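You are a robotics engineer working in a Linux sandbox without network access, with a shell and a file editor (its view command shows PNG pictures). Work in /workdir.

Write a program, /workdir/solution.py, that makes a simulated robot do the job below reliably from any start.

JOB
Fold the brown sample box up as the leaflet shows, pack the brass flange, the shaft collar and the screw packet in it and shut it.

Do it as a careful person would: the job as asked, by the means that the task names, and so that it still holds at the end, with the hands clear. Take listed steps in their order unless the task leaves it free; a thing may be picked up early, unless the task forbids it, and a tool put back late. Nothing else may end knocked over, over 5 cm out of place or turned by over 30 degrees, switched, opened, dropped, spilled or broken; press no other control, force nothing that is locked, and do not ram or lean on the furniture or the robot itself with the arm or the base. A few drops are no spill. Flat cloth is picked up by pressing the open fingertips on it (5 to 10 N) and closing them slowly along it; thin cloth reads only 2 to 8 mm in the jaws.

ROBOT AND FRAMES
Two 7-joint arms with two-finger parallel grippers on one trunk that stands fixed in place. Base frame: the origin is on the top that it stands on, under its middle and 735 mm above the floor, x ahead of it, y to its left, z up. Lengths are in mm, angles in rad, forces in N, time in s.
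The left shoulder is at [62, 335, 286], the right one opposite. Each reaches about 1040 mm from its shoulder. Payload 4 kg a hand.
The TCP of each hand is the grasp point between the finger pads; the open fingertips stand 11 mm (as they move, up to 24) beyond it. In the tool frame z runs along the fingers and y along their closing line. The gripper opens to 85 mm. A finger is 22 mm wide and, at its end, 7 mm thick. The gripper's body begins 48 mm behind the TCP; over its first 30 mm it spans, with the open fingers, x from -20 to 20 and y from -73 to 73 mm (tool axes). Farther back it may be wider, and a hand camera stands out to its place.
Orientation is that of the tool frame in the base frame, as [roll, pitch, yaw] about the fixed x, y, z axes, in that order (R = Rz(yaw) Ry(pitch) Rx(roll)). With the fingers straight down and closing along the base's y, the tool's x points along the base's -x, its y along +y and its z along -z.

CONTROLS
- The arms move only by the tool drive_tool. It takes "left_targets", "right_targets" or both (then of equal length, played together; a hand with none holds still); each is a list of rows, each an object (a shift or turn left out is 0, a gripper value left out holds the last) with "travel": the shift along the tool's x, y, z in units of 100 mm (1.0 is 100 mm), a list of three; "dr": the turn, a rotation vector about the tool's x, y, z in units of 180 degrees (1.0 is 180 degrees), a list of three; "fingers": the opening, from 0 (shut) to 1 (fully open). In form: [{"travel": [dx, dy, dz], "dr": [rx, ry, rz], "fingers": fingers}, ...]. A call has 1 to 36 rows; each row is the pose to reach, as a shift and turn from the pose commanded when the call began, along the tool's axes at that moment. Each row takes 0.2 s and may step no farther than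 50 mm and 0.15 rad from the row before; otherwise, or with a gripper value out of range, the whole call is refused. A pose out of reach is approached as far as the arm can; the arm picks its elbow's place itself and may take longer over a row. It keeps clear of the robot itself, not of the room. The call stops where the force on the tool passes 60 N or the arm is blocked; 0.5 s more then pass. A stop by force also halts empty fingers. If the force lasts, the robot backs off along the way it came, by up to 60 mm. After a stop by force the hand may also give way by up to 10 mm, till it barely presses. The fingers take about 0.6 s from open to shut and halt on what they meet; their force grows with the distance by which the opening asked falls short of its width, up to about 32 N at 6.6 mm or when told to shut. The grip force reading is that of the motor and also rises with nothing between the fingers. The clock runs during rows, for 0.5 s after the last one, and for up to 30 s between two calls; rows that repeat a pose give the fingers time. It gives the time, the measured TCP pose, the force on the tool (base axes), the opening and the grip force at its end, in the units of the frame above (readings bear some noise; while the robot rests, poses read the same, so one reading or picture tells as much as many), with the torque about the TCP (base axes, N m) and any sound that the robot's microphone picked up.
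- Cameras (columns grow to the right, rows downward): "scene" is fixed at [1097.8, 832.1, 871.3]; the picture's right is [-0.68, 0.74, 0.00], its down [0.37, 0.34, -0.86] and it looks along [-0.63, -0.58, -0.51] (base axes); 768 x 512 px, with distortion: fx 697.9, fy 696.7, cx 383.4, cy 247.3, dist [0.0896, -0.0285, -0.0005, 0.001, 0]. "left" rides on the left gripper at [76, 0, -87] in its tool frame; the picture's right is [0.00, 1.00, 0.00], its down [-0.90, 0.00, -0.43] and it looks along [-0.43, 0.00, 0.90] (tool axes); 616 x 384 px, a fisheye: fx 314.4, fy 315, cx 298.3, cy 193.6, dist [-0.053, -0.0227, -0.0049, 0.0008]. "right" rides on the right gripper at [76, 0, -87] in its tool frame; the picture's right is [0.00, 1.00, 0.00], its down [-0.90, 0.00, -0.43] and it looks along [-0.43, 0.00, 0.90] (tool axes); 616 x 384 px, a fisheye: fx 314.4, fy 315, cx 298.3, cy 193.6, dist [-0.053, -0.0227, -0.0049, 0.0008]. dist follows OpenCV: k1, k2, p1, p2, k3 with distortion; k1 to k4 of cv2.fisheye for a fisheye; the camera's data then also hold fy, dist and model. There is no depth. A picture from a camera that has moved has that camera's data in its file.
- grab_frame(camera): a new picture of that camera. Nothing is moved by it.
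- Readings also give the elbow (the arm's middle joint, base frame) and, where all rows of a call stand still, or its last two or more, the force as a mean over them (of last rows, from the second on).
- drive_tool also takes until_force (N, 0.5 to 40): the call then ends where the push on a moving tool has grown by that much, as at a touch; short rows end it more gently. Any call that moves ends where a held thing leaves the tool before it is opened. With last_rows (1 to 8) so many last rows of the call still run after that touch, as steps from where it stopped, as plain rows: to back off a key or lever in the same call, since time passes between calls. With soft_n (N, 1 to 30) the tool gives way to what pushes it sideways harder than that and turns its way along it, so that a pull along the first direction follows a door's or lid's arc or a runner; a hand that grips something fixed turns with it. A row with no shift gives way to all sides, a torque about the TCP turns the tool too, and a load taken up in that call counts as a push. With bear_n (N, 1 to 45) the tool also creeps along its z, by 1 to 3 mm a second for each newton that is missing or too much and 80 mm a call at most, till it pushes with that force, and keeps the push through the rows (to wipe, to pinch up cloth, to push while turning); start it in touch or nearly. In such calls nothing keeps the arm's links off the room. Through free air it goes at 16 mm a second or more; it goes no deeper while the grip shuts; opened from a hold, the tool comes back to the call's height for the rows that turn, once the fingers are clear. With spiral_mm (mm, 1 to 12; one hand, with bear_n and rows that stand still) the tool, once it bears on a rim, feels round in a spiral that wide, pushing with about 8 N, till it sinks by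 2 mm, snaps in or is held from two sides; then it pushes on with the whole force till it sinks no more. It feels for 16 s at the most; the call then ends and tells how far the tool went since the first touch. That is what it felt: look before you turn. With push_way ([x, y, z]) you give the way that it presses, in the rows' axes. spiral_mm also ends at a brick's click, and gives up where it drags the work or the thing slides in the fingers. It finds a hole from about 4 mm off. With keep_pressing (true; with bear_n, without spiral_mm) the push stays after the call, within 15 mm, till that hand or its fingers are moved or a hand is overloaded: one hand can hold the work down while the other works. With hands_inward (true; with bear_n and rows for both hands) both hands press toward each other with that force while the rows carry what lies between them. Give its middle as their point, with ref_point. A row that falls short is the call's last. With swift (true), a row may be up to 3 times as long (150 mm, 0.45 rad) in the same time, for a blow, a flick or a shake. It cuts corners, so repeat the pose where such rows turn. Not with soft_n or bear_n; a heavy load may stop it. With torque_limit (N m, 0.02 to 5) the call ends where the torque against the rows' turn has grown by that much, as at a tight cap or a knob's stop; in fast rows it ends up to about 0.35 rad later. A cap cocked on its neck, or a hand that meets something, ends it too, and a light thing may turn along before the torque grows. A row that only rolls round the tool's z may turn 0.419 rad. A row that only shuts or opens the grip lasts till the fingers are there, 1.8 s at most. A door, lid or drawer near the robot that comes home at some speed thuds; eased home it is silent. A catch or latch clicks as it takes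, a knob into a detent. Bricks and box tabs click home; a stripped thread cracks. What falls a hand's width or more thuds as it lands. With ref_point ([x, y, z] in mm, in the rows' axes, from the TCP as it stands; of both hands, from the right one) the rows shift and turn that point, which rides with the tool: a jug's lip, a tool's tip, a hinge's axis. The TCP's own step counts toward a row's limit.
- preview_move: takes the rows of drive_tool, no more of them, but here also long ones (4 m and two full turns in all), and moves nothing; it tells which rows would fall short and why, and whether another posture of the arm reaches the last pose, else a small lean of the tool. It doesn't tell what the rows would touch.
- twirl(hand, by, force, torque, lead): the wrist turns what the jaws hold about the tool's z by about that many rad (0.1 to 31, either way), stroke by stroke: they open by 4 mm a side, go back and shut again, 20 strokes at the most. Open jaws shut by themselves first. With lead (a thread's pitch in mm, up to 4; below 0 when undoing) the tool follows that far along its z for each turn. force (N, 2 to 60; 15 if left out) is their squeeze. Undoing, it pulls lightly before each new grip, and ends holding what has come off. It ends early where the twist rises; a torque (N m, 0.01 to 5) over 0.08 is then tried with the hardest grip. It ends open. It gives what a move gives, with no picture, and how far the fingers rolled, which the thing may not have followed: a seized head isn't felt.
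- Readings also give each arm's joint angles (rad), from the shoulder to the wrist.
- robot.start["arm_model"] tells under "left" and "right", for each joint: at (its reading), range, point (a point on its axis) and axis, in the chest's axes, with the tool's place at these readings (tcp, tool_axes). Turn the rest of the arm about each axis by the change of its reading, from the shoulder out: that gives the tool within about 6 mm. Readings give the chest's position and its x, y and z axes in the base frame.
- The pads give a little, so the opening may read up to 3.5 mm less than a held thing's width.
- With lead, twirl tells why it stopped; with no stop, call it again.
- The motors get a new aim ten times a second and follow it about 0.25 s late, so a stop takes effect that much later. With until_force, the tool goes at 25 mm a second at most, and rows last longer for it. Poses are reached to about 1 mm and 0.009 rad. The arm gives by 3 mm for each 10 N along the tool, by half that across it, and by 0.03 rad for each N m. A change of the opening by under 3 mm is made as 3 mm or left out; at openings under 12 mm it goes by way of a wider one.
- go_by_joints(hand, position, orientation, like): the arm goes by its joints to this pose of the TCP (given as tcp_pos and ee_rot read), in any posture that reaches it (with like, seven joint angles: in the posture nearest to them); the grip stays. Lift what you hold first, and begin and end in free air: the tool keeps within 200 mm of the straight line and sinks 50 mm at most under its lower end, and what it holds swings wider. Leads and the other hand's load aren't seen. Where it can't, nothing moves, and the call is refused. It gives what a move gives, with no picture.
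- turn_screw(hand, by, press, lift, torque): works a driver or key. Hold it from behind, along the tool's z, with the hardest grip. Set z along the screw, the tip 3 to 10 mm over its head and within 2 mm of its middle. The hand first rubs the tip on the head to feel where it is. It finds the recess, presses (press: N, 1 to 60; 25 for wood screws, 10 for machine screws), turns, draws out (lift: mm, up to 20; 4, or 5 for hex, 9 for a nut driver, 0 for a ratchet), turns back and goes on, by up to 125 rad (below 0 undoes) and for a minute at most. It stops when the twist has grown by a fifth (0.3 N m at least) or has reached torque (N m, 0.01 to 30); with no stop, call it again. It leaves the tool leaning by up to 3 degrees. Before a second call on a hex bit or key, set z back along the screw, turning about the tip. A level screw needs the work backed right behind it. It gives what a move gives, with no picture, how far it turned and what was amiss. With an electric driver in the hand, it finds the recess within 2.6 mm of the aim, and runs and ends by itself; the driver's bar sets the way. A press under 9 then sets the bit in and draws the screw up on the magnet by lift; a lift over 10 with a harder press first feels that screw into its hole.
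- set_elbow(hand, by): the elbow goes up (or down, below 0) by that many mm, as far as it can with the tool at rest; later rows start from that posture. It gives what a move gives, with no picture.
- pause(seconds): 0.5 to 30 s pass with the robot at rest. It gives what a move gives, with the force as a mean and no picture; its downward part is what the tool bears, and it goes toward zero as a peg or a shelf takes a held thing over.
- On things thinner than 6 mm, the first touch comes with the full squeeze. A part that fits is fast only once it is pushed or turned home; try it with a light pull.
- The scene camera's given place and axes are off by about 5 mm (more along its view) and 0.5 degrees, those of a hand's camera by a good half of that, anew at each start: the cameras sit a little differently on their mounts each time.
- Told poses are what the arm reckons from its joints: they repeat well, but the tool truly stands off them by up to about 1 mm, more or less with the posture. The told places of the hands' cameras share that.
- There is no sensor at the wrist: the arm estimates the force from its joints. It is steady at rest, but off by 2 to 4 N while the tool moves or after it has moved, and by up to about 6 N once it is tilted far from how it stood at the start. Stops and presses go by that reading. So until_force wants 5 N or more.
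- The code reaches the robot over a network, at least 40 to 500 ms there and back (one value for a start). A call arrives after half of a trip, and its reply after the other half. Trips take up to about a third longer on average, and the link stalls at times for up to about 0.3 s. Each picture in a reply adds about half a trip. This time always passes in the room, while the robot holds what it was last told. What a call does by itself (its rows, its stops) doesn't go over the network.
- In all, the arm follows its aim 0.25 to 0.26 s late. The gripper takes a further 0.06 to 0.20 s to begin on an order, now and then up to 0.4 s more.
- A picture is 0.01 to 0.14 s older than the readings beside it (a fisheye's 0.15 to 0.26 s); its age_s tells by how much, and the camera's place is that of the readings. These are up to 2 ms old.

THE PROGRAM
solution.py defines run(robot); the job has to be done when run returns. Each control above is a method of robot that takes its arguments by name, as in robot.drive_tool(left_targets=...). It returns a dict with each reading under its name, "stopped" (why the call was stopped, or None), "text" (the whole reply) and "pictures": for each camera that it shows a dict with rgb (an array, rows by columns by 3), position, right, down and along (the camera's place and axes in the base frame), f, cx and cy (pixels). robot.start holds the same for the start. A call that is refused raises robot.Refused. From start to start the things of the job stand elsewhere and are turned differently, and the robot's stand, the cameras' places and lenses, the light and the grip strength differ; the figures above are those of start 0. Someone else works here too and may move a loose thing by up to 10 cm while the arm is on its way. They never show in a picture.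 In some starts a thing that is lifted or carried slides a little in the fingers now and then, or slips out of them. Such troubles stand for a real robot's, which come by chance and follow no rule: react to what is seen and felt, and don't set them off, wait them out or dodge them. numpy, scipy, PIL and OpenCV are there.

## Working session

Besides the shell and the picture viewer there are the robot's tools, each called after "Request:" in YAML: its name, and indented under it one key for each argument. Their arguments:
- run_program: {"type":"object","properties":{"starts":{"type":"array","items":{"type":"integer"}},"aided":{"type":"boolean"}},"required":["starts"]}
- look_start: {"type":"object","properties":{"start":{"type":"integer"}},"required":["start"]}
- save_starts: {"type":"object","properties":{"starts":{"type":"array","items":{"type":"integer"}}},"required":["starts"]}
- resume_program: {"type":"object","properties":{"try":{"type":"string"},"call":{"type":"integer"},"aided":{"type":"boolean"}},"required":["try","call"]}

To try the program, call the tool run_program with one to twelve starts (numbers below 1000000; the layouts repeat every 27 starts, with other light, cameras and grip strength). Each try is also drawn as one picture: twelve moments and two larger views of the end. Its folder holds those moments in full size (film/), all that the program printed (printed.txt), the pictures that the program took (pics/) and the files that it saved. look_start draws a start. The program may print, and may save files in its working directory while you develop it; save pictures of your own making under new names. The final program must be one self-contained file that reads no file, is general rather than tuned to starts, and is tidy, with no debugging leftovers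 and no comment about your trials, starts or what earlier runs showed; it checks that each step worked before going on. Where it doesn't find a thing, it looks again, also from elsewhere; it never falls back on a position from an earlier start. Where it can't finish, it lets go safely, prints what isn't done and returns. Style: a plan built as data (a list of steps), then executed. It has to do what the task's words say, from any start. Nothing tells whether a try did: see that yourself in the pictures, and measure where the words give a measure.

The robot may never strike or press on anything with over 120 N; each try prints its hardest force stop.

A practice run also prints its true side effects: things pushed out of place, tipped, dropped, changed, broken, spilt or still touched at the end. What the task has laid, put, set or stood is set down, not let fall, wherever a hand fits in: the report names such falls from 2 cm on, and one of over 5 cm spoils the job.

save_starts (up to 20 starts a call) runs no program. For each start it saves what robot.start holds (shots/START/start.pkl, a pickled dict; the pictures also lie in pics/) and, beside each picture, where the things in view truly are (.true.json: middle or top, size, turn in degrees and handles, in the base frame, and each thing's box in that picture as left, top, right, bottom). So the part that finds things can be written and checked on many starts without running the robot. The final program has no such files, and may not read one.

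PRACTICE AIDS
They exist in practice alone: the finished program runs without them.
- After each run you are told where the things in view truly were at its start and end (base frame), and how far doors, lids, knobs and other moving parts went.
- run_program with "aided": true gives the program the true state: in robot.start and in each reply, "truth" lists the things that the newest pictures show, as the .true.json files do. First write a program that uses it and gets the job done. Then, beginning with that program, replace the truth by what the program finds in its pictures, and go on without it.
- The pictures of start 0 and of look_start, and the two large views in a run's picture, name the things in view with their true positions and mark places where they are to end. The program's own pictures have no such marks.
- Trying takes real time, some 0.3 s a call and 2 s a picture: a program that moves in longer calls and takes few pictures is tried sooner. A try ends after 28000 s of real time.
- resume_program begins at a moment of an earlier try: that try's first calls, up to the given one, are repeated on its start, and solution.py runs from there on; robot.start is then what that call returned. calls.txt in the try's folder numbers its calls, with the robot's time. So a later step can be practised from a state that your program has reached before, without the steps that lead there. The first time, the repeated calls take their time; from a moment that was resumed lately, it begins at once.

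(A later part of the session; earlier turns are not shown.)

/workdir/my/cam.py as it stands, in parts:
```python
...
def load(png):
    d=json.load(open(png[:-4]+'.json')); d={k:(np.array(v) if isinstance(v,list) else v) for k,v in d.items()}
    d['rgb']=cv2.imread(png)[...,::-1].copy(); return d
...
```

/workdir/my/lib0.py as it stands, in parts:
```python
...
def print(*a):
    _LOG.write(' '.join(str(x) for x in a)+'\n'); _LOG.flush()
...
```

```bash
cd /workdir; cat src/e_see.py
```

```text
# ------------------------------------------------------------------------------------ seeing

def robot_balls():
    """Balls over the parts of the robot that stand still: the arms' bases and the camera pole."""
    balls = [(*SHOULDER[hand][:2], z, 50 if z < 240 else 62) for hand in HANDS for z in range(0, 301, 30)]
    balls += [(0, 0, z, 48) for z in (0, 25)] + [(x, 0, 88, 29) for x in range(-60, 41, 20)]
    balls += [(-0.3 * (z - 90), 0, z, 22) for z in range(110, 600, 30)]
    return np.array(balls, float)


ROBOT = robot_balls()
TINT = (-0.07, -0.10)  # about log(red / green) and log(blue / green) of the table


def table_cells(size):
    return grid(np.arange(-200, 600, size), np.arange(-700, 700, size))


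def ring_mean(image, inner, outer):
    distance = norm(grid(*[np.arange(-outer, outer + 1)] * 2))
    kernel = ((distance >= inner) & (distance <= outer)).astype("f4")
    return cv2.filter2D(image.astype("f4"), -1, kernel / kernel.sum())


class View:
    """One picture, with its colours taken relative to the table's."""

    def __init__(self, camera, picture, mounts, in_the_way):
        self.camera, self.picture, self.mounts, self.in_the_way = camera, picture, mounts, in_the_way
        light = np.log(cv2.GaussianBlur(picture["rgb"].astype("f4"), (0, 0), 0.7) + 4)
        colour = np.dstack([light[..., 0] - light[..., 1], light[..., 2] - light[..., 1], light[..., 1]])
        lit = colour[::3, ::3][colour[::3, ::3, 2] > 4]
        table = np.array([*TINT, 5.0])
        for width in (0.07, 0.05, 0.04, 0.03):
            near = lit[norm((lit[:, :2] - table[:2]) * (1, 0.6)) < width]
            table = np.median(near, 0) if len(near) > 100 else table
        self.colour = (colour - table).astype("f4")

    def eye(self, mount=None):
        """The camera's place and axes, corrected for how it sits on its mount."""
        mount = self.mounts[self.camera] if mount is None else mount
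        axes = np.column_stack([self.picture[key] for key in ("right", "down", "along")])
        return self.picture["position"] + axes @ mount[:3], axes @ turn(mount[3:])

    def colours(self, points):
        """Warmth, blueness and brightness at points (rows, columns, 3); NaN outside the picture."""
        position, axes = self.eye()
        x, y, z = np.moveaxis((points - position) @ axes, -1, 0)
        off_axis = np.hypot(x, y) + 1e-9
        angle, k = np.arctan2(off_axis, z), self.picture["dist"]
        if self.picture["model"] == "fisheye":
            spread, seen = angle * np.polyval([*k[::-1], 1], angle**2), angle < 1.03
        else:
            slope = np.tan(np.minimum(angle, 0.8))
            spread, seen = slope * np.polyval([k[4], k[1], k[0], 1], slope**2), angle < 0.8
        u = np.where(seen, self.picture["cx"] + self.picture["f"] * spread * x / off_axis, -9)
        v = self.picture["cy"] + self.picture["fy"] * spread * y / off_axis
        found = cv2.remap(self.colour, u.astype("f4"), v.astype("f4"), cv2.INTER_LINEAR,
                          borderValue=(np.nan,) * 3)
        return np.moveaxis(found, -1, 0)

    def open_to(self, points):
        """Which points are not hidden behind the robot."""
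        position = self.eye()[0]
        rays = points - position
        length = norm(rays)[..., None]
        centres, radii = self.in_the_way[:, :3] - position, self.in_the_way[:, 3]
        along = rays @ centres.T / length
        hit = (norm(centres)**2 - along**2 < radii**2) & (along > 0) & (along < length + radii)
        return ~hit[..., norm(centres) > radii + 12].any(-1)

    def pixel_size(self, points):
        return norm(points - self.eye()[0]) / self.picture["f"]


def at_height(points, z):
    return np.concatenate([points[..., :2], np.full(points.shape[:-1] + (1,), float(z))], -1)


def is_table(colours):
    warm, blue, bright = colours
    return (np.abs(warm) < 0.065) & (np.abs(blue) < 0.09) & (bright > -1.3)


def is_card(colours):
    warm, blue, bright = colours
    return (warm > 0.19) & (warm < 0.7) & (blue < -0.12) & (blue > -0.1 - 1.3 * warm) & (bright > -1.5)


def cast(points, eye):
    """Where points appear on the table top, seen from eye."""
    stretch = eye[2] / np.maximum(eye[2] - points[..., 2:], 0.15 * eye[2])
    return eye[:2] + (points[..., :2] - eye[:2]) * stretch


def in_box_frame(point, place):
    return turn(-UP * place[2]) @ (point - [place[0], place[1], 0])


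def silhouette(frames, eye, size):
    """The box's image on the table top as a square mask round the box frame's origin."""
    mask = np.zeros((int(800 / size),) * 2, np.uint8)
    for name, frame in frames.items():
        corners = (cast(slab(name) @ frame.T, eye)[:, ::-1] + 400) / size
        cv2.fillConvexPoly(mask, cv2.convexHull((corners * 16).round().astype("i4")), 1, shift=4)
    return mask


def search_box(views, angles, around, shift, swing):
    """The place, within shift mm and swing degrees of around, where card and table fit best."""
    size, half = 4, 100
    span = np.arange(-half - shift // size, half + shift // size) * size
    cells = at_height(grid(around[0] + span, around[1] + span), 0)
    yaws = around[2] + np.arange(-swing, swing + 1, 4.0)
    scores = 0
    for view in views:
        colours = view.colours(cells)
        card, table = is_card(colours).astype("f4"), is_table(colours).astype("f4")
        evidence = card * (cv2.dilate(table, np.ones((25, 25))) + 0.3) - table * 1.3
        layers = []
        for yaw in yaws:
            eye = in_box_frame(view.eye()[0], (*around[:2], yaw))
            mask = silhouette(panel_frames(angles), eye, size)
            mask = cv2.warpAffine(mask, cv2.getRotationMatrix2D((half, half), yaw, 1), mask.shape)
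            pattern = 2.0 * mask - cv2.dilate(mask, np.ones((15, 15)))
            layers.append(cv2.matchTemplate(evidence, pattern.astype("f4"), cv2.TM_CCORR))
        scores = scores + np.array(layers)
    k, i, j = np.unravel_index(np.argmax(scores), scores.shape)
    return np.array([around[0] + span[i + half], around[1] + span[j + half], yaws[k]])


RIMS = {name: [np.vstack(part) for part in zip(rim(name, 6, 0), rim(name, 6, CARD))] for name in PANELS}
Edges = namedtuple("Edges", "view panel point normal ray weight missed")


def find_edges(view, place, angles, reach):
    """Along the box's expected outline: where card truly gives way to table, within reach mm."""
    position, axes = view.eye()
    frames, eye = panel_frames(angles), in_box_frame(position, place)
    mask = silhouette(frames, eye, 0.5)
    panel = np.concatenate([np.full(len(RIMS[name][0]), i) for i, name in enumerate(frames)])
    flat, way = (np.vstack([RIMS[name][k] for name in frames]) for k in (0, 1))
    matrices = np.array(list(frames.values()))[panel]
    spot, ahead = (cast(np.einsum("nij,nj->ni", matrices, p), eye) for p in (flat, flat + way))
    normal = (ahead - spot)[:, ::-1] * (1, -1) / np.maximum(norm(ahead - spot), 1e-6)[:, None]

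    def covered(offset):
        i, j = np.clip((spot + normal * offset + 400) * 2, 0, 1599).round().astype(int).T
        return mask[i, j] > 0

    normal[covered(1.0)] *= -1
    keep = covered(-1.0) & covered(-3) & ~covered(0.8) & ~covered(3) & ~covered(6)
    panel, flat, normal = panel[keep], flat[keep], placed(at_height(normal[keep], 0), (0, 0, place[2]))
    spot = placed(at_height(spot[keep], 0), place)
    pixel = np.maximum(view.pixel_size(spot), 0.5)
    steps = np.arange(-60, 61)
    offsets = steps * pixel[:, None] / 2
    colours = view.colours(spot[:, None] + normal[:, None] * offsets[..., None])
    card, table = (ndimage.uniform_filter1d(test(colours).astype(float), 5) for test in (is_card, is_table))
    fit = (np.roll(card, 5, 1) > 0.7) & (np.roll(table, -6, 1) > 0.7) & (np.abs(steps) < 50)
    fit &= np.abs(offsets) <= reach
    fall = np.nan_to_num(np.roll(colours[0], 2, 1) - np.roll(colours[0], -2, 1))
    best = np.argmax(np.where(fit, fall + 1 - 0.05 * np.abs(offsets) / reach, 0), 1).clip(9, 111)
    profile = np.take_along_axis(colours[0], best[:, None] + np.arange(-7, 8), 1)
    inside, outside = profile[:, :3].mean(1), profile[:, -3:].mean(1)
    found = fit.any(1) & (inside - outside > 0.15)
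    share = ((profile[:, 2:-2] - outside[:, None]) / np.maximum(inside - outside, 0.1)[:, None]).clip(0, 1)
    edge = spot + normal * ((steps[best] - 5.5 + share.sum(1)) * pixel / 2)[:, None]
    missed = ~found & ((table[:, 53] > 0.7) | ((card[:, 67] > 0.7) & (colours[2, :, 67] > -0.3)))
    return Edges(view, panel[found], flat[found], normal[found, :2], ((edge - position) @ axes)[found],
                 1 / (0.5 + pixel[found]), panel[missed])


Fit = namedtuple("Fit", "place angles found missed spread")


def fit_box(views, place, angles, reaches=(12, 5, 3), calibrate=()):
    """Fit the box's place and the bent creases, and if asked the mounts of cameras, to its outline."""
    bent = [name for name, angle in angles.items() if angle]
    first = np.r_[place, [angles[name] for name in bent], np.zeros(6 * len(calibrate))]
    leeway = np.r_[100, 100, 30, [1.5] * len(bent), [1, 1, 1, 0.1, 0.1, 0.1] * len(calibrate)]

    def unpack(x):
        mounts = x[3 + len(bent):].reshape(-1, 6)
        return x[:3], {**angles, **dict(zip(bent, x[3:]))}, dict(zip(calibrate, mounts))

    def errors(x):
        place, angles, mounts = unpack(x)
        matrices, parts = np.array(list(panel_frames(angles).values())), []
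        for e in edges:
            position, axes = e.view.eye(mounts.get(e.view.camera))
            model = cast(placed(np.einsum("nij,nj->ni", matrices[e.panel], e.point), place), position)
            rays = e.ray @ axes.T
            seen = position[:2] - rays[:, :2] * position[2] / rays[:, 2:]
            off = ((seen - model) * e.normal).sum(1) * e.weight
            parts.append(off / (1 + (off / 0.8)**2)**0.3)
        return np.r_[np.concatenate(parts), (x - first) / leeway]

    x = first
    for reach in reaches:
        edges = [find_edges(view, *unpack(x)[:2], reach) for view in views]
        result = least_squares(errors, x, x_scale=leeway.clip(0, 1), max_nfev=12)
        x = result.x
        views[0].mounts.update(unpack(x)[2])
    spread = np.sqrt(np.diag(np.linalg.inv(result.jac.T @ result.jac)))[:3] * (1, 1, 3)
    edges = [find_edges(view, *unpack(x)[:2], 2.5) for view in views]
    return Fit(*unpack(x)[:2], np.concatenate([e.panel for e in edges]),
               np.concatenate([e.missed for e in edges]), spread.max())


def sound(fit):
    return len(fit.found) >= 30 and len(fit.missed) < 0.25 * len(fit.found) and fit.spread < 0.8


def item_marks(name, colours):
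    """How well each spot of a top view with 2 mm cells looks like the middle of this item."""
    warm, blue, bright = colours
    if name == "brass flange":
        gold = (warm > 0.15) & (blue < -0.25 - warm)
        return ring_mean(gold, 4, 9) - ring_mean(gold, 14, 17)
    if name == "screw packet":
        green = packet_mask(colours)
        return ring_mean(green, 0, 12) - ring_mean(green, 19, 23)
    steel = (warm > 0.055) & (warm < 0.2) & (blue > -0.09) & (bright > -0.9)
    ground = is_table(colours) | is_card(colours)
    return (ring_mean(steel, 6, 9) - ring_mean(steel, 14, 17)) * np.minimum(1, 1.6 * ring_mean(ground, 14, 17))


def packet_mask(colours):
    green = ((colours[0] < -0.16) & (colours[1] < 0.1)).astype(np.uint8)
    green = cv2.morphologyEx(green, cv2.MORPH_OPEN, np.ones((1, 1)))
    return cv2.morphologyEx(green, cv2.MORPH_CLOSE, cv2.getStructuringElement(cv2.MORPH_ELLIPSE, (19, 19)))


def find_item(name, views, cells, floor=0.0):
    """The place (x, y, yaw of its length) of an item among cells (2 mm apart), or None."""
    cells = at_height(cells, floor + (8 if name == "brass flange" else 15))
    total, weights, tops = 0, 1e-9, []
    for view in views:
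        tops.append(view.colours(cells))
        visible = np.kron(view.open_to(cells[::4, ::4]), np.ones((4, 4)))[:cells.shape[0], :cells.shape[1]]
        weight = (ring_mean(visible * np.isfinite(tops[-1][0]), 0, 10) > 0.8) / view.pixel_size(cells)**3
        total, weights = total + weight * item_marks(name, tops[-1]), weights + weight
    marks = cv2.GaussianBlur(total / weights, (0, 0), 1.5)
    best = np.unravel_index(np.argmax(marks), marks.shape)
    if marks[best] < 0.35:
        return None
    if name != "screw packet":
        return np.r_[cells[best][:2], 0]
    labels = ndimage.label(packet_mask(max(tops, key=lambda top: item_marks(name, top)[best])))[0]
    blob = cells[labels == labels[best]][:, :2].astype("f4")
    middle, (length, width), yaw = cv2.minAreaRect(blob)
    return np.r_[middle, yaw + 90 * (width > length)]
```

```bash
cd /workdir; cat src/s1.py; cat my/ld.py my/t4.py my/t3.py; cat my/mk.sh my/last.sh my/lg.sh; cat my/top.py my/mont.py
```

```text
import pickle
def run(robot):
    A=Arms(robot); out=[]
    def shot(c):
        r=robot.grab_frame(camera=c); out.append((c,dict(r['pictures'][c]),r.get('truth'),{h:tuple(p) for h,p in A.told.items()}))
    for h in HANDS:
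        p=A.told[h]; q=p._replace(p=np.r_[min(p.p[0],340),p.p[1],330]); A.move(h,[raised(p,max(0,330-p.p[2])),q])
    for h,s in(('left',1),('right',-1)):
        A.move(h,glide(h,A.told[h],Pose(np.array([300,s*500,320.]),aim(s*70),85))); shot(h)
    shot('scene')
    for h,s in(('left',1),('right',-1)):
        A.move(h,glide(h,A.told[h],Pose(np.array([320,s*150,320.]),aim(0),85))); shot(h)
        print(h,A.reply[h+'_joint angles'],A.reply[h+'_elbow'])
    pickle.dump(out,open('survey.pkl','wb'))
import sys,time,pickle,json,glob,os
sys.path.insert(0,'/workdir/my')
from cam import load
from top import things
for f in sorted(glob.glob('/workdir/src/[a-h]_*.py')): exec(compile(open(f).read(),f,'exec'))
np.set_printoptions(precision=1,suppress=True,linewidth=170)
def survey(run):
    M={c:np.zeros(6) for c in('left','right','scene')}
    return [View(c,p,M,np.vstack([ROBOT]+[arm_balls(h,Pose(*told[h])) for h in HANDS])) for c,p,tr,told in pickle.load(open(f'/workdir/runs/{run}/survey.pkl','rb'))]
exec(open('/workdir/my/ld.py').read())
ims=[]
for s in(12,23,3,26):
    V=survey(f'045_start{s}'); H=[v for v in V if v.camera!='scene']; T=things(s); b=T['brown sample box']
    t=time.time(); p=search_box(H[2:],{},(180,0,0),300,180); t1=time.time(); f=fit_box(H,p,{}); t2=time.time()
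    print(s,b['centre'],b['yaw'],p,f.place,len(f.found),len(f.missed),round(f.spread,2),'%.1f %.1f'%(t1-t,t2-t1))
    f=fit_box(H,f.place,{},(5,3,3),HANDS); print('   cal',f.place,len(f.found),len(f.missed),V[0].mounts['left'].round(2).tolist(),V[0].mounts['right'].round(2).tolist(),'%.1f'%(time.time()-t2))
    for n in('brass flange','shaft collar','screw packet'):
        t=time.time(); print('   ',n,T[n]['centre'],T[n]['yaw'],find_item(n,H,table_cells(2)),'%.1f'%(time.time()-t))
    v=V[4 if s!=26 else 3]; im=v.picture['rgb'][...,::-1].copy()
    from cam import project
    for x,y,z,r in ROBOT:
        uv,ok=project(v.picture,np.array([x,y,z]))
        if ok: cv2.circle(im,tuple(uv.astype(int).tolist()),int(r/v.pixel_size(np.array([x,y,z]))),(0,0,255),1)
    v=V[2]; im2=v.picture['rgb'][...,::-1].copy()
    for x,y,z,r in ROBOT[22:]:
        uv,ok=project(v.picture,np.array([x,y,z]))
        if ok: cv2.circle(im2,tuple(uv.astype(int).tolist()),int(r/v.pixel_size(np.array([x,y,z]))),(0,0,255),1)
    ims.append(cv2.resize(im2,None,fx=.5,fy=.5,interpolation=cv2.INTER_AREA))
cv2.imwrite('/workdir/my/m1.png',np.hstack(ims))
import sys,time
src=''.join(open('/workdir/src/'+f).read() for f in('a_head.py','b_arm.py','c_box.py','d_folds.py'))
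exec(src.replace('return [way for way in ways if apart(way)]','return ways'))
exec(open('/workdir/my/clear.py').read().split('def body')[0])
def hb(P):
    m,h=hand_boxes(P.gap/85); pts=(m[:,None]+h[:,None]*_U).reshape(-1,3)@P.R.T+P.p
    sp=np.c_[np.linspace(P.p-P.R[:,2]*137,wrist_of(P),10),[38]*9+[58]]
    return dict(c=P.p,C=P.R,m=m,h=h,sp=sp,pts=np.r_[np.c_[pts,0*pts[:,0]],sp])
def sdf(Bd,X):
    L=(X[:,:3]-Bd['c'])@Bd['C']; d=np.abs(L[:,None]-Bd['m'])-Bd['h']
    d1=(np.linalg.norm(np.maximum(d,0),axis=2)+np.minimum(d.max(2),0)).min(1)
    d2=(np.linalg.norm(X[:,None,:3]-Bd['sp'][:,:3],axis=2)-Bd['sp'][:,3]).min(1)
    return (np.minimum(d1,d2)-X[:,3]).min()
def rep(name,ways):
    out=[]
    for w in ways:
        cur={r:poses_of(w,r)[0] for r in('hold','work')}; h0=ball_gap(*[hand_balls(p) for p in cur.values()]); b=x=999
        for s in w:
            for p in s.poses:
                cur[s.role]=p; b=min(b,ball_gap(*[hand_balls(p) for p in cur.values()])); A,B=[hb(p) for p in cur.values()]; x=min(x,sdf(A,B['pts']),sdf(B,A['pts']))
        out.append(f'{h0:.0f}/{b:.0f}/{x:.0f}')
    print(name,' '.join(out))
rep('side',crease_ways((76.5,0),0,44.5,151,30,106)[:6])
rep('wing',crease_ways((72.5,172),0,36.5,171,1,117)[:6])
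rep('flap',crease_ways((0,219.5),90,37.5,140,0,100)[:6])
rep('ear',ear_ways(1)); rep('fw',front_wall_ways()[:3]); rep('iw',inner_wall_ways()[:3]); rep('lid',lid_ways()[:1])
cd /workdir; cat my/lib0.py my/kin.py my/clear.py my/ops.py my/$1.py > solution.py
ls -d /workdir/runs/* | sort -t/ -k4 -n | tail -1
cd /workdir; d=$(sh my/last.sh); cut -c1-230 $d/log.txt; tail -1 $d/calls.txt; ls $d/pics | grep png | tr '\n' ' '
import json,glob,numpy as np,cv2,sys
from mont import mont
HALF=[(0,-157),(25,-157),(25,-160),(58,-160),(58,-157),(71,-157),(74,-113),(77.5,-106),(79.5,-117),(119.5,-117),(121,-58),(121,58),(119.5,111),(79.5,111),(72.5,113),(80,115),(92,126),(102,140),(109,154),(109,198),(72.5,213),(66.5,219.5),(56,257),(0,257)]
OUT=np.array(HALF+[(-x,y) for x,y in HALF[::-1]])
def things(s):
    T={}
    for f in glob.glob(f'/workdir/shots/{s}/pics/*.true.json'):
        for t in json.load(open(f))['things']: T[t['name']]=t
    return T
def R(a): a=np.radians(a); return np.array([[np.cos(a),-np.sin(a)],[np.sin(a),np.cos(a)]])
def px(P): P=np.atleast_2d(P); return np.c_[(520-P[:,1])*.33,(560-P[:,0])*.33].round().astype(np.int32)
if __name__=='__main__':
  ims=[]
  for s in range(27):
    T=things(s); im=np.full((250,350,3),40,np.uint8)
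    for c,r in(((60,330),46),((60,-330),46),((0,0),45)): cv2.circle(im,tuple(px(c)[0].tolist()),int(r*.33),(200,200,200),-1)
    for c in((62,335),(62,-335)): cv2.circle(im,tuple(px(c)[0].tolist()),int(240*.33),(70,70,70),1)
    cv2.polylines(im,[px([(300,-500),(300,500)])],0,(60,90,60))
    for n,t in T.items():
        if 'size' not in t or 'centre' not in t: continue
        c=np.array(t['centre'][:2])
        if n=='brown sample box':
            cv2.polylines(im,[px(OUT@R(t['yaw']).T+c)],1,(90,160,220)); cv2.polylines(im,[px(np.array([(-76,-61),(76,-61),(76,61),(-76,61)])@R(t['yaw']).T+c)],1,(90,160,220))
        else:
            q=np.array([(-1,-1),(1,-1),(1,1),(-1,1)])*np.array(t['size'][:2])/2
            cv2.polylines(im,[px(q@R(t['yaw']).T+c)],1,{'brass flange':(0,220,255),'shaft collar':(255,200,200),'screw packet':(0,255,0)}.get(n,(255,100,255)))
    print(s,T['brown sample box']['centre'][:2] if 'brown sample box' in T else None,T.get('brown sample box',{}).get('yaw'),[(n,t['centre'],t['size'],t['yaw']) for n,t in T.items() if 'size' in t and 'centre' in t and n.split()[0] not in('brown','brass','shaft','screw')])
    ims.append(im)
  mont(ims,'/workdir/my/a.png',5)
import cv2, numpy as np, sys
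def mont(files, out, cols=3, scale=1.0, labels=None):
    ims=[]
    for i,f in enumerate(files):
        im=cv2.imread(f) if isinstance(f,str) else f.copy()
        im=cv2.resize(im,None,fx=scale,fy=scale,interpolation=cv2.INTER_AREA if scale<1 else cv2.INTER_CUBIC)
        t=labels[i] if labels else (f[-28:] if isinstance(f,str) else str(i))
        cv2.putText(im,t,(4,16),0,0.5,(0,255,255),1)
        ims.append(im)
    h=max(i.shape[0] for i in ims); w=max(i.shape[1] for i in ims)
    rows=(len(ims)+cols-1)//cols
    M=np.zeros((rows*h,cols*w,3),np.uint8)
    for k,im in enumerate(ims):
        M[k//cols*h:k//cols*h+im.shape[0],k%cols*w:k%cols*w+im.shape[1]]=im
    cv2.imwrite(out,M)
if __name__=='__main__':
    mont(sys.argv[4:],sys.argv[1],int(sys.argv[2]),float(sys.argv[3]))
```

```bash
cd /workdir; cat my/e23.py; cat my/ops.py; ls runs | tail -20; ls shots/0 shots/0/pics; nproc; free -g
```

```text
BASE=182
def run(robot):
    j=Job(robot); b=j.b; j.c=np.array([235,60,0]); j.B=rz(0); b.O,b.B=j.c,j.B
    h='left'; tip=j.lid_up(h,30,j.R(-90,0,15),1.8)
    for w in([(58,54),(52,54)],[(46,54),(40,55)],[(32,54),(24,52)],[(15,49),(5,47)],[(-15,45),(-25,44)]):
        j.mv(h,[tip(*p) for p in w]); b.shot(h); print(b.angles())
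    j.mv(h,[tip(-15,120)]); b.shot(h); print(b.angles())
    j.up('right',150); j.r.pause(seconds=20); b.shot(h); print(b.angles())
def reach(g): return 24-13*g**2.2
class Job:
    def __init__(s,robot):
        s.b=Bot(robot); s.r=s.b.r
        if 'box' not in s.b.truth: s.b.shot('scene'); s.b.shot('left'); s.b.shot('right')
        s.fix()
    def fix(s):
        s.c,s.B=s.b.box(); s.b.O,s.b.B=s.c,s.B
    def W(s,x,y,z): return s.c+s.B@np.array([x,y,z],float)
    def D(s,a): return s.B@np.array([np.cos(np.radians(a)),np.sin(np.radians(a)),0])
    def R(s,cam,ldir=0,ldeg=0):
        R=frame([0,0,-1],s.D(cam)); return lean(R,s.D(ldir),ldeg) if ldeg else R
    def P(s,x,y,z,R,pt=(0,0),g=0):
        p,R=at(s.W(x,y,z),R,(pt[0],pt[1],reach(g))); return p,R,g
    def hand(s,sg): return 'left' if sg*s.B[1,0]>0 else 'right'
    def mv(s,h,way,**kw): return s.b.move(**{h:way},**kw)
    def up(s,h,z=110,g=None):
        p,R=s.b.cmd[h]; s.mv(h,[(np.r_[p[:2],max(z,p[2])],R,g)],v=0)
    def go(s,h,pose):
        s.b.grip[h]=pose[2]; s.b.go(h,pose[0],pose[1])
    def hold(s,h,x,y,cam,ldir,ldeg=12,n=30):
        R=s.R(cam,ldir,ldeg)
        s.go(h,s.P(x,y,70,R)); s.mv(h,[s.P(x,y,7,R)],v=0)
        s.mv(h,STILL,bear_n=n,keep_pressing=True,push_way=list(R.T@[0,0,-1]))
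    def side(s,sg,peak=151,dwell=30):
        h=s.hand(sg); out=0 if sg>0 else 180; R=s.R(out)
        tip=lambda x,y,z: s.P(sg*x,y,z,R,(-11,0))
        def arc(a,r,n,y): a=np.radians(a); return tip(76.5+r*np.cos(a)-n*np.sin(a),y,1.5+r*np.sin(a)+n*np.cos(a))
        s.go(h,tip(128,20,70)); s.mv(h,[tip(128,20,-0.7)],v=0)
        s.mv(h,[arc(0,38,-2.2,20)],step=3)
        s.mv(h,[arc(a,38+max(a-40,0)/10,-2,20) for a in range(5,71,5)])
        s.mv(h,[arc(70,60,-2,20),tip(128,-30,50),tip(128,-30,12)],v=0)
        s.mv(h,[arc(a,36,-3,-30) for a in range(20,61,10)]+[arc(t,36,-1.5,-30) for t in(80,100,120,130,140,peak)])
        s.r.pause(seconds=dwell)
        s.mv(h,[arc(t,36,-1.5,-30) for t in(140,130,120,100,80,70)]+[tip(100,-30,70)])
    def ear(s,sx,sy,gap=12,cam=-90,ld=0,z=5,r=44):
        h=s.hand(sx); R=s.R(cam,-90,ld); G=.6
        def fin(x,y,z,g=G): return s.P(sx*(x+42.5*g),sy*y,z,R,g=g)   # x: pad face of the inner finger
        def arc(a):
            k=a; a=np.radians(a); u=np.array([-np.sin(a),np.cos(a)]); n=np.array([np.cos(a),np.sin(a)])
            C=np.array([(0,11),(0,-11),(-7,11),(-7,-11),(-13,8),(-13,-8)]); d=-C@n; w=np.exp(d-d.max()); c=w@C/w.sum()
            return fin(*(np.array([76.5,58.5])+(r-max(0,k-60)/10-c@u)*u+(1.5+d.max())*n),z+min(k,60)/15,np.clip((k-30)/60,0,1)*G)
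        s.go(h,fin(114,105,70,0)); s.mv(h,[fin(114,105,z,0)],v=0)
        s.mv(h,[arc(a) for a in range(-10,41,10)])
        s.mv(h,[arc(a) for a in range(50,131,10)])
        g=gap/85; s.mv(h,[fin(78-gap,58.5-24,10,g)]*4)
        s.mv(h,[fin(78-gap-4,58.5-24,10,g+8/85),fin(78-gap-4,58.5-24,70,g+8/85)])
    def carry(s,h,name,to,ldir,ldeg,cam,cam2=None,ldir2=None):
        c=np.array(s.b.truth[name]['centre'],float); A=lambda a: rz(a)[:,0]
        R=lean(frame([0,0,-1],A(cam)),A(ldir),ldeg); Q=rz((cam2 or cam)-cam)@R; z=3+20+11*np.sin(np.radians(ldeg))
        s.go(h,(np.r_[c[:2],90],R,.8)); s.mv(h,[(np.r_[c[:2],z],R)],v=0); s.mv(h,[(None,None,0)])
        s.mv(h,[(np.r_[c[:2],90],R),(np.r_[to,90],Q),(np.r_[to,z+.5],Q)],v=0); s.mv(h,[(None,None,.8)]*3+[(np.r_[to,100],Q)])
    def front1(s,h,x=45):
        R=s.R(-90); P=lambda y,z: s.P(x,y,z,R,(-11,0))
        def arc(a,r,n=-2.2): a=np.radians(a); return P(-110-r*np.cos(a)+n*np.sin(a),1.5+r*np.sin(a)+n*np.cos(a))
        s.go(h,P(-167,70)); s.mv(h,[P(-167,-.7)],v=0)
        s.mv(h,[arc(0,47)],step=3)
        s.mv(h,[arc(a,max(43,47-a/5)) for a in range(7,71,7)])
        s.mv(h,[arc(70,66),P(-160,80)])
    def front2(s,h,x=38):
        R=s.R(0); O=lambda y,z,w: s.P(x,y+w/2,z,R,g=w/85)
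        s.go(h,O(-166,70,60)); s.mv(h,[O(-166,8,60)],v=0)
        s.mv(h,[O(-150,14,55),O(-138,22,48),O(-124,30,36),O(-110,34,22)])
        s.mv(h,[O(-107,34,0)]*3)
        arc=lambda a,w=0: O(-61-45*np.cos(np.radians(a))-w/2,24.5+45*np.sin(np.radians(a)),w)
        s.mv(h,[arc(a) for a in(20,30,40,50,60,70,80,90,93)])
        s.r.pause(seconds=20)
        s.mv(h,[arc(a) for a in(90,80,70,60)]+[arc(60,20)]*3+[O(-100,115,30)])
    def front3(s,h,x=45):
        def I(y,z,w,l): Q=s.R(0,-90,l); return s.P(x,y,z,Q,(0,np.sign(Q[:,1]@s.D(90))*w/2),g=w/85)
        s.mv(h,[I(-135,115,0,25),I(-125,80,0,25)],v=0)
        s.mv(h,[I(-110,80,0,25),I(-80,82,0,25),I(-55,82,0,25)])
        s.mv(h,[I(-40,76,0,22),I(-29,67,0,19)])
        s.mv(h,[I(-22,58,0,15),I(-19,50,0,12)])
        s.mv(h,[I(-18,43,0,8),I(-19,36,0,5)])
        s.mv(h,[I(-21,28,0,0),I(-26,21,0,0)])
        s.mv(h,[I(-34,17,0,0),I(-40,16,0,0)])
        s.mv(h,[I(-44,16,0,0),I(-47,16,0,0)]); s.b.shot(h)
        s.mv(h,[I(-25,20,0,0),I(-25,90,0,0)]); s.b.shot(h)
    def turn(s,h,sx,y,cam,to,dyaw,via=(0,0),lift=30):
        R=s.R(cam); G=lambda z,w: s.P(sx*76.5,y,z,R,g=w/85)
        s.go(h,G(90,30)); s.mv(h,[G(20,30)],v=0); s.mv(h,[(None,None,0)])
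        p=s.b.cmd[h][0]; c0=s.c+np.r_[via,0]; to=np.r_[to,0]
        T=lambda c,a,z: (c+rz(a)@(p-s.c)+[0,0,z],rz(a)@R)
        n=int(abs(dyaw)/8)+1
        s.mv(h,[T(c0,0,1),T(c0,0,lift)]+[T(c0,dyaw*i/n,lift) for i in range(1,n+1)]+[T(to,dyaw,lift),T(to,dyaw,0)])
        s.mv(h,[(None,None,.3)]*3); s.up(h,120); s.b.shot(h); s.fix(); print(s.b.angles())
    def tab(s,h,hinge,out,L,peak=174,dwell=10,flip=False):
        R=s.R(out+180*flip); u=np.array([np.cos(np.radians(out)),np.sin(np.radians(out))]); r=L-6.5
        tip=lambda d,z: s.P(*(np.array(hinge)+d*u),z,R,(11 if flip else -11,0))
        def arc(a,r,n): a=np.radians(a); return tip(r*np.cos(a)-n*np.sin(a),1.5+r*np.sin(a)+n*np.cos(a))
        s.go(h,tip(L+8,70)); s.mv(h,[tip(L+8,40),tip(L+8,12),tip(L+8,4),tip(L+8,1.5),tip(L+8,-0.7)],v=0)
        s.mv(h,[arc(0,r,-2.2)],step=3)
        s.mv(h,[arc(a,r,-2) for a in range(6,91,6)])
        s.mv(h,[arc(a,r-2,-1.5) for a in(105,120,135,150,160,peak)])
        s.r.pause(seconds=dwell)
        s.mv(h,[arc(t,r-2,-1.5) for t in(160,145,130,115,100,85,70)]+[tip(25,70)])
    def lid_up(s,h,x,R,dz=0,dwell=10):
        tip=lambda y,z: s.P(x,y,z+dz,R,(11,0))
        s.go(h,tip(242,90))
        def arc(c,a,r,n=-2): a=np.radians(a); return tip(c+r*np.cos(a)-n*np.sin(a),1.5+r*np.sin(a)+n*np.cos(a))
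        s.mv(h,[tip(242,40),tip(242,12),tip(238,4),tip(232,1.5),tip(226,0)],v=0)
        s.mv(h,[arc(106.5,0,114,-1.5),arc(106.5,1.5,111.5)]+[arc(106.5,a,111) for a in(4,8,14,20,30,40,50,60,70,80,90,97)]); s.r.pause(seconds=dwell)
        s.mv(h,[arc(106.5,a,111.5) for a in(85,70,55,45)]+[tip(215,70),tip(215,5)]); s.b.shot(h); print(s.b.angles())
        T=lambda a,o: tip(61.5+45*np.cos(np.radians(a))+1.5-o,12+45*np.sin(np.radians(a)))
        s.mv(h,[tip(170,5),tip(140,9),tip(120,12),tip(109,12)]+[T(a,5) for a in(10,20,30,40,50,60,70)]+[tip(65,55)]); s.b.shot(h); print(s.b.angles())
        return tip
031_start20
032_start20
033_start20
034_start20
035_start20
036_start20
037_start20
038_start20
039_start20
040_start20
041_start20
042_start20
043_start20
044_start12
044_start19
044_start2
045_start12
045_start23
045_start26
045_start3
shots/0:
pics
start.pkl

shots/0/pics:
000_left.json
000_left.png
000_left.true.json
000_right.json
000_right.png
000_right.true.json
000_scene.json
000_scene.png
000_scene.true.json
2
               total        used        free      shared  buff/cache   available
Mem:               3           0           3           0           0           3
Swap:              0           0           0
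```

View /workdir/start0/pics/000_scene.png

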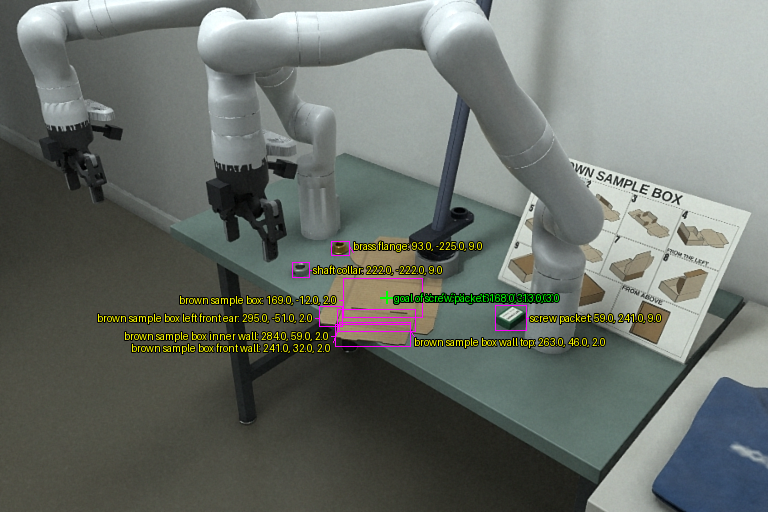

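View /workdir/my/leaf1.png

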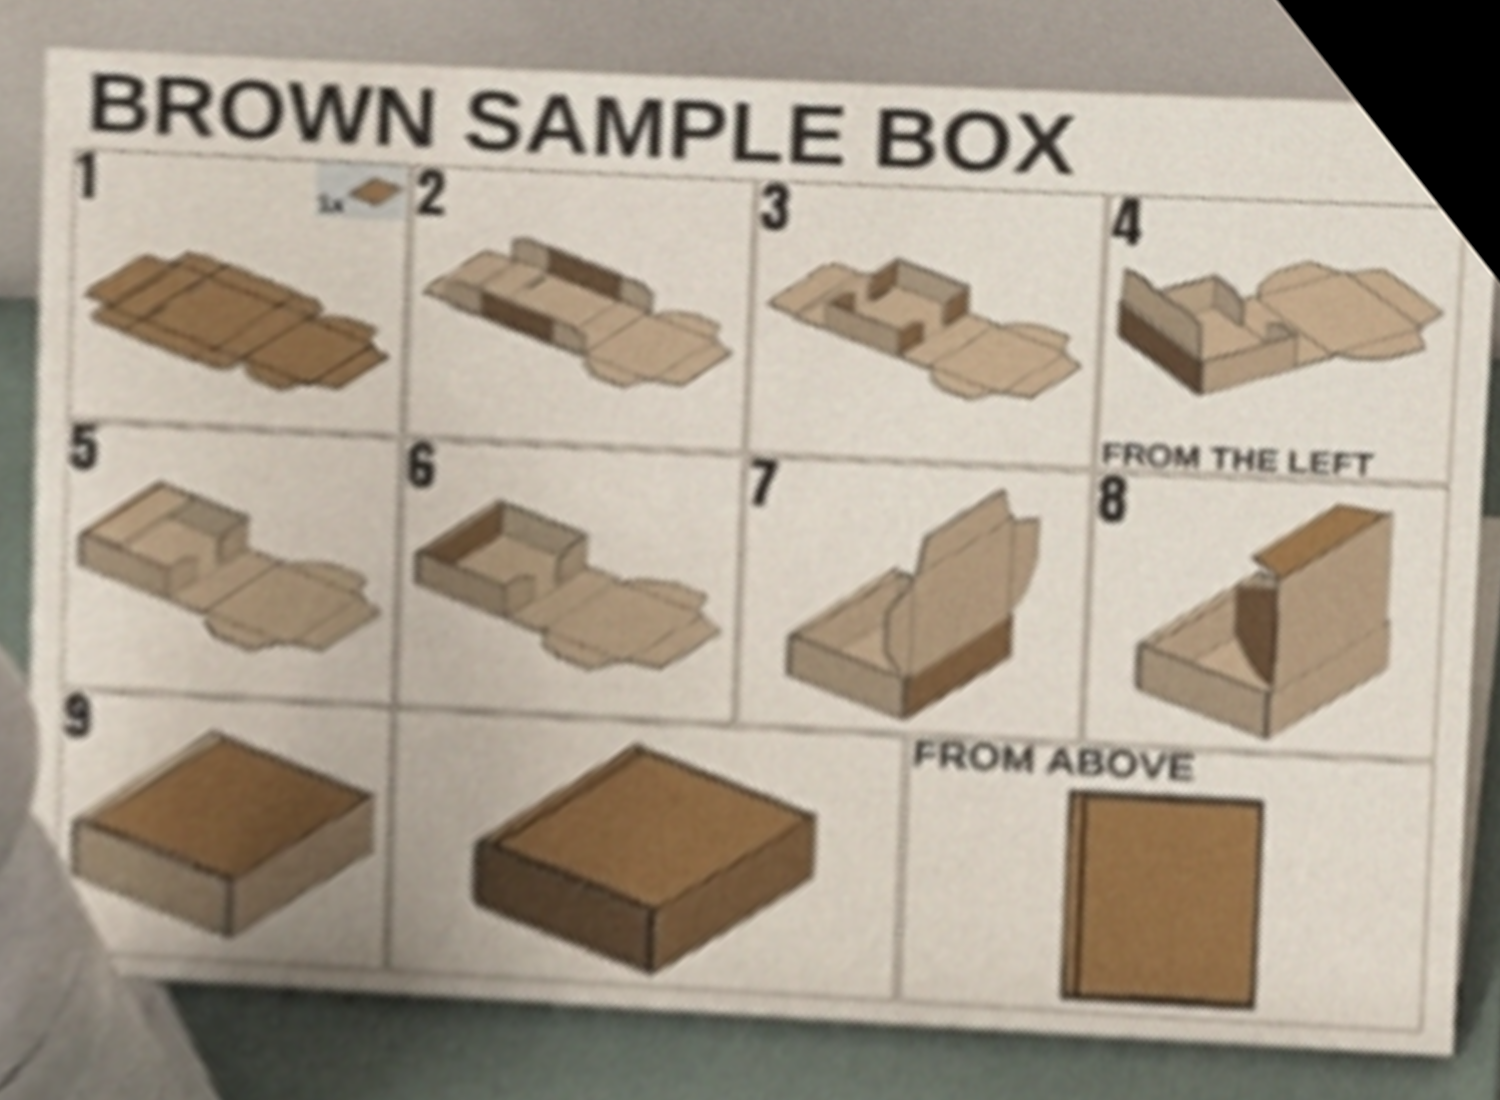

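```bash
cd /workdir/my; python top.py | cut -c1-200; cat cam.py; python - <<'E'
import pickle
d=pickle.load(open('/workdir/shots/0/start.pkl','rb')); print(d.keys()); print({k:(v if k!='rgb' else v.shape) for k,v in d['pictures']['left'].items()}); print(d['text'][:1500])
E
```

```text
0 [169.0, -12.0] 122.0 []
1 [155.0, 136.0] 82.0 []
2 [140.0, 100.0] -108.0 [('leaflet', [364.0, -336.0, 133.0], [420.0, 193.0, 265.0], -98.0)]
3 [227.0, 26.0] 111.0 []
4 [178.0, 102.0] 110.0 []
5 [138.0, -71.0] 105.0 []
6 [181.0, 64.0] 82.0 []
7 [147.0, 6.0] 65.0 []
8 [204.0, -133.0] 116.0 []
9 [155.0, 114.0] 99.0 []
10 [170.0, -23.0] 117.0 []
11 [156.0, 25.0] 55.0 []
12 [57.0, -186.0] -88.0 [('leaflet', [319.0, -558.0, 133.0], [420.0, 193.0, 265.0], -78.0)]
13 [193.0, 44.0] 75.0 []
14 [211.0, 14.0] 83.0 []
15 [180.0, 85.0] -64.0 []
16 [149.0, 122.0] 91.0 []
17 [157.0, 59.0] 108.0 []
18 [167.0, -32.0] -94.0 [('leaflet', [361.0, -432.0, 133.0], [420.0, 193.0, 265.0], -82.0)]
19 [82.0, -190.0] 95.0 []
20 [234.0, -3.0] 85.0 []
21 [151.0, 53.0] 109.0 []
22 [132.0, -32.0] -97.0 [('leaflet', [338.0, -448.0, 133.0], [420.0, 193.0, 265.0], -89.0)]
23 [211.0, -60.0] 77.0 []
24 [193.0, 45.0] 78.0 []
25 [196.0, -46.0] 87.0 []
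26 [168.0, -1.0] -108.0 [('leaflet', [403.0, -424.0, 133.0], [420.0, 193.0, 265.0], -94.0)]
import numpy as np, cv2, json
def load(png):
    d=json.load(open(png[:-4]+'.json')); d={k:(np.array(v) if isinstance(v,list) else v) for k,v in d.items()}
    d['rgb']=cv2.imread(png)[...,::-1].copy(); return d
def project(pic,P):
    d=np.asarray(P,float)-pic['position']
    x,y,z=d@pic['right'],d@pic['down'],d@pic['along']; k=pic['dist']
    if pic['model']=='fisheye':
        r=np.hypot(x,y)+1e-9; t=np.arctan2(r,z); t2=t*t
        s=t*(1+t2*(k[0]+t2*(k[1]+t2*(k[2]+t2*k[3]))))/r; a,b=x*s,y*s; ok=t<1.15
    else:
        zz=np.maximum(z,1e-6); x,y=x/zz,y/zz; r2=x*x+y*y; s=1+r2*(k[0]+r2*(k[1]+r2*k[4]))
        a=x*s+2*k[2]*x*y+k[3]*(r2+2*x*x); b=y*s+k[2]*(r2+2*y*y)+2*k[3]*x*y; ok=(z>0)&(r2<1)
    return np.stack([pic['cx']+pic['f']*a,pic['cy']+pic['fy']*b],-1),ok
def rect(pic,o,ex,ey,xr,yr,res):
    X,Y=np.meshgrid(np.arange(xr[0],xr[1],res),np.arange(yr[1],yr[0],-res))
    uv,ok=project(pic,o+X[...,None]*ex+Y[...,None]*ey); uv[~ok]=-10
    return cv2.remap(pic['rgb'],uv[...,0].astype('f4'),uv[...,1].astype('f4'),cv2.INTER_CUBIC)
def grid(im,xr,yr,res,st=20):
    im=im.copy(); o=im.copy()
    for x in range(int(np.ceil(xr[0]/st))*st,xr[1],st):
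        u=int(round((x-xr[0])/res)); cv2.line(o,(u,0),(u,im.shape[0]),(0,0,255),1); cv2.putText(im,str(x),(u+1,12),0,0.35,(255,255,0),1)
    for y in range(int(np.ceil(yr[0]/st))*st,yr[1],st):
        v=int(round((yr[1]-y)/res)); cv2.line(o,(0,v),(im.shape[1],v),(0,0,255),1); cv2.putText(im,str(y),(1,v-1),0,0.35,(255,255,0),1)
    return cv2.addWeighted(im,0.8,o,0.2,0)
dict_keys(['stopped', 'text', 't', 'left_tcp_pos', 'left_ee_rot', 'left_wrist_force', 'left_ft_torque', 'left_opening', 'left_gripper_force', 'left_joint angles', 'left_elbow', 'right_tcp_pos', 'right_ee_rot', 'right_wrist_force', 'right_ft_torque', 'right_opening', 'right_gripper_force', 'right_joint angles', 'right_elbow', 'chest position', 'chest axes', 'pictures', 'arm_model'])
{'position': array([464.7,  47. , 410.1]), 'right': array([-1.9e-03,  1.0e+00, -9.0e-04]), 'down': array([0.9028, 0.0022, 0.4301]), 'along': array([ 0.4301,  0.    , -0.9028]), 'f': 314.4, 'cx': 298.3, 'cy': 193.6, 'fy': 315.0, 'dist': array([-0.053 , -0.0227, -0.0049,  0.0008]), 'model': 'fisheye', 'age_s': 0.207, 'rgb': (384, 616, 3)}
t: 0.0
left_tcp_pos: [541.4, 47.3, 323.8]
left_ee_rot: [3.141, 0.0, 3.142]
left_wrist_force: [0.0, 0.0, 0.0]
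left_ft_torque: [0.0, 0.0, 0.0]
left_opening: 85.3
left_gripper_force: 0.1
left_joint angles: [0.365, 0.648, -0.374, 0.929, 0.222, 1.599, 2.48]
left_elbow: [297.0, 246.1, 623.1]
right_tcp_pos: [557.1, -454.7, 255.7]
right_ee_rot: [-3.141, 0.0, 3.142]
right_wrist_force: [0.0, 0.0, 0.0]
right_ft_torque: [0.0, 0.0, 0.0]
right_opening: 85.3
right_gripper_force: 0.1
right_joint angles: [0.244, 0.625, 0.888, 1.346, -0.48, 1.391, -2.51]
right_elbow: [304.7, -276.9, 624.0]
chest position: [0.0, 0.1, 285.9]
chest axes: [[1.0, -0.0004, 0.0], [0.0004, 1.0, 0.0], [0.0, 0.0, 1.0]]
```

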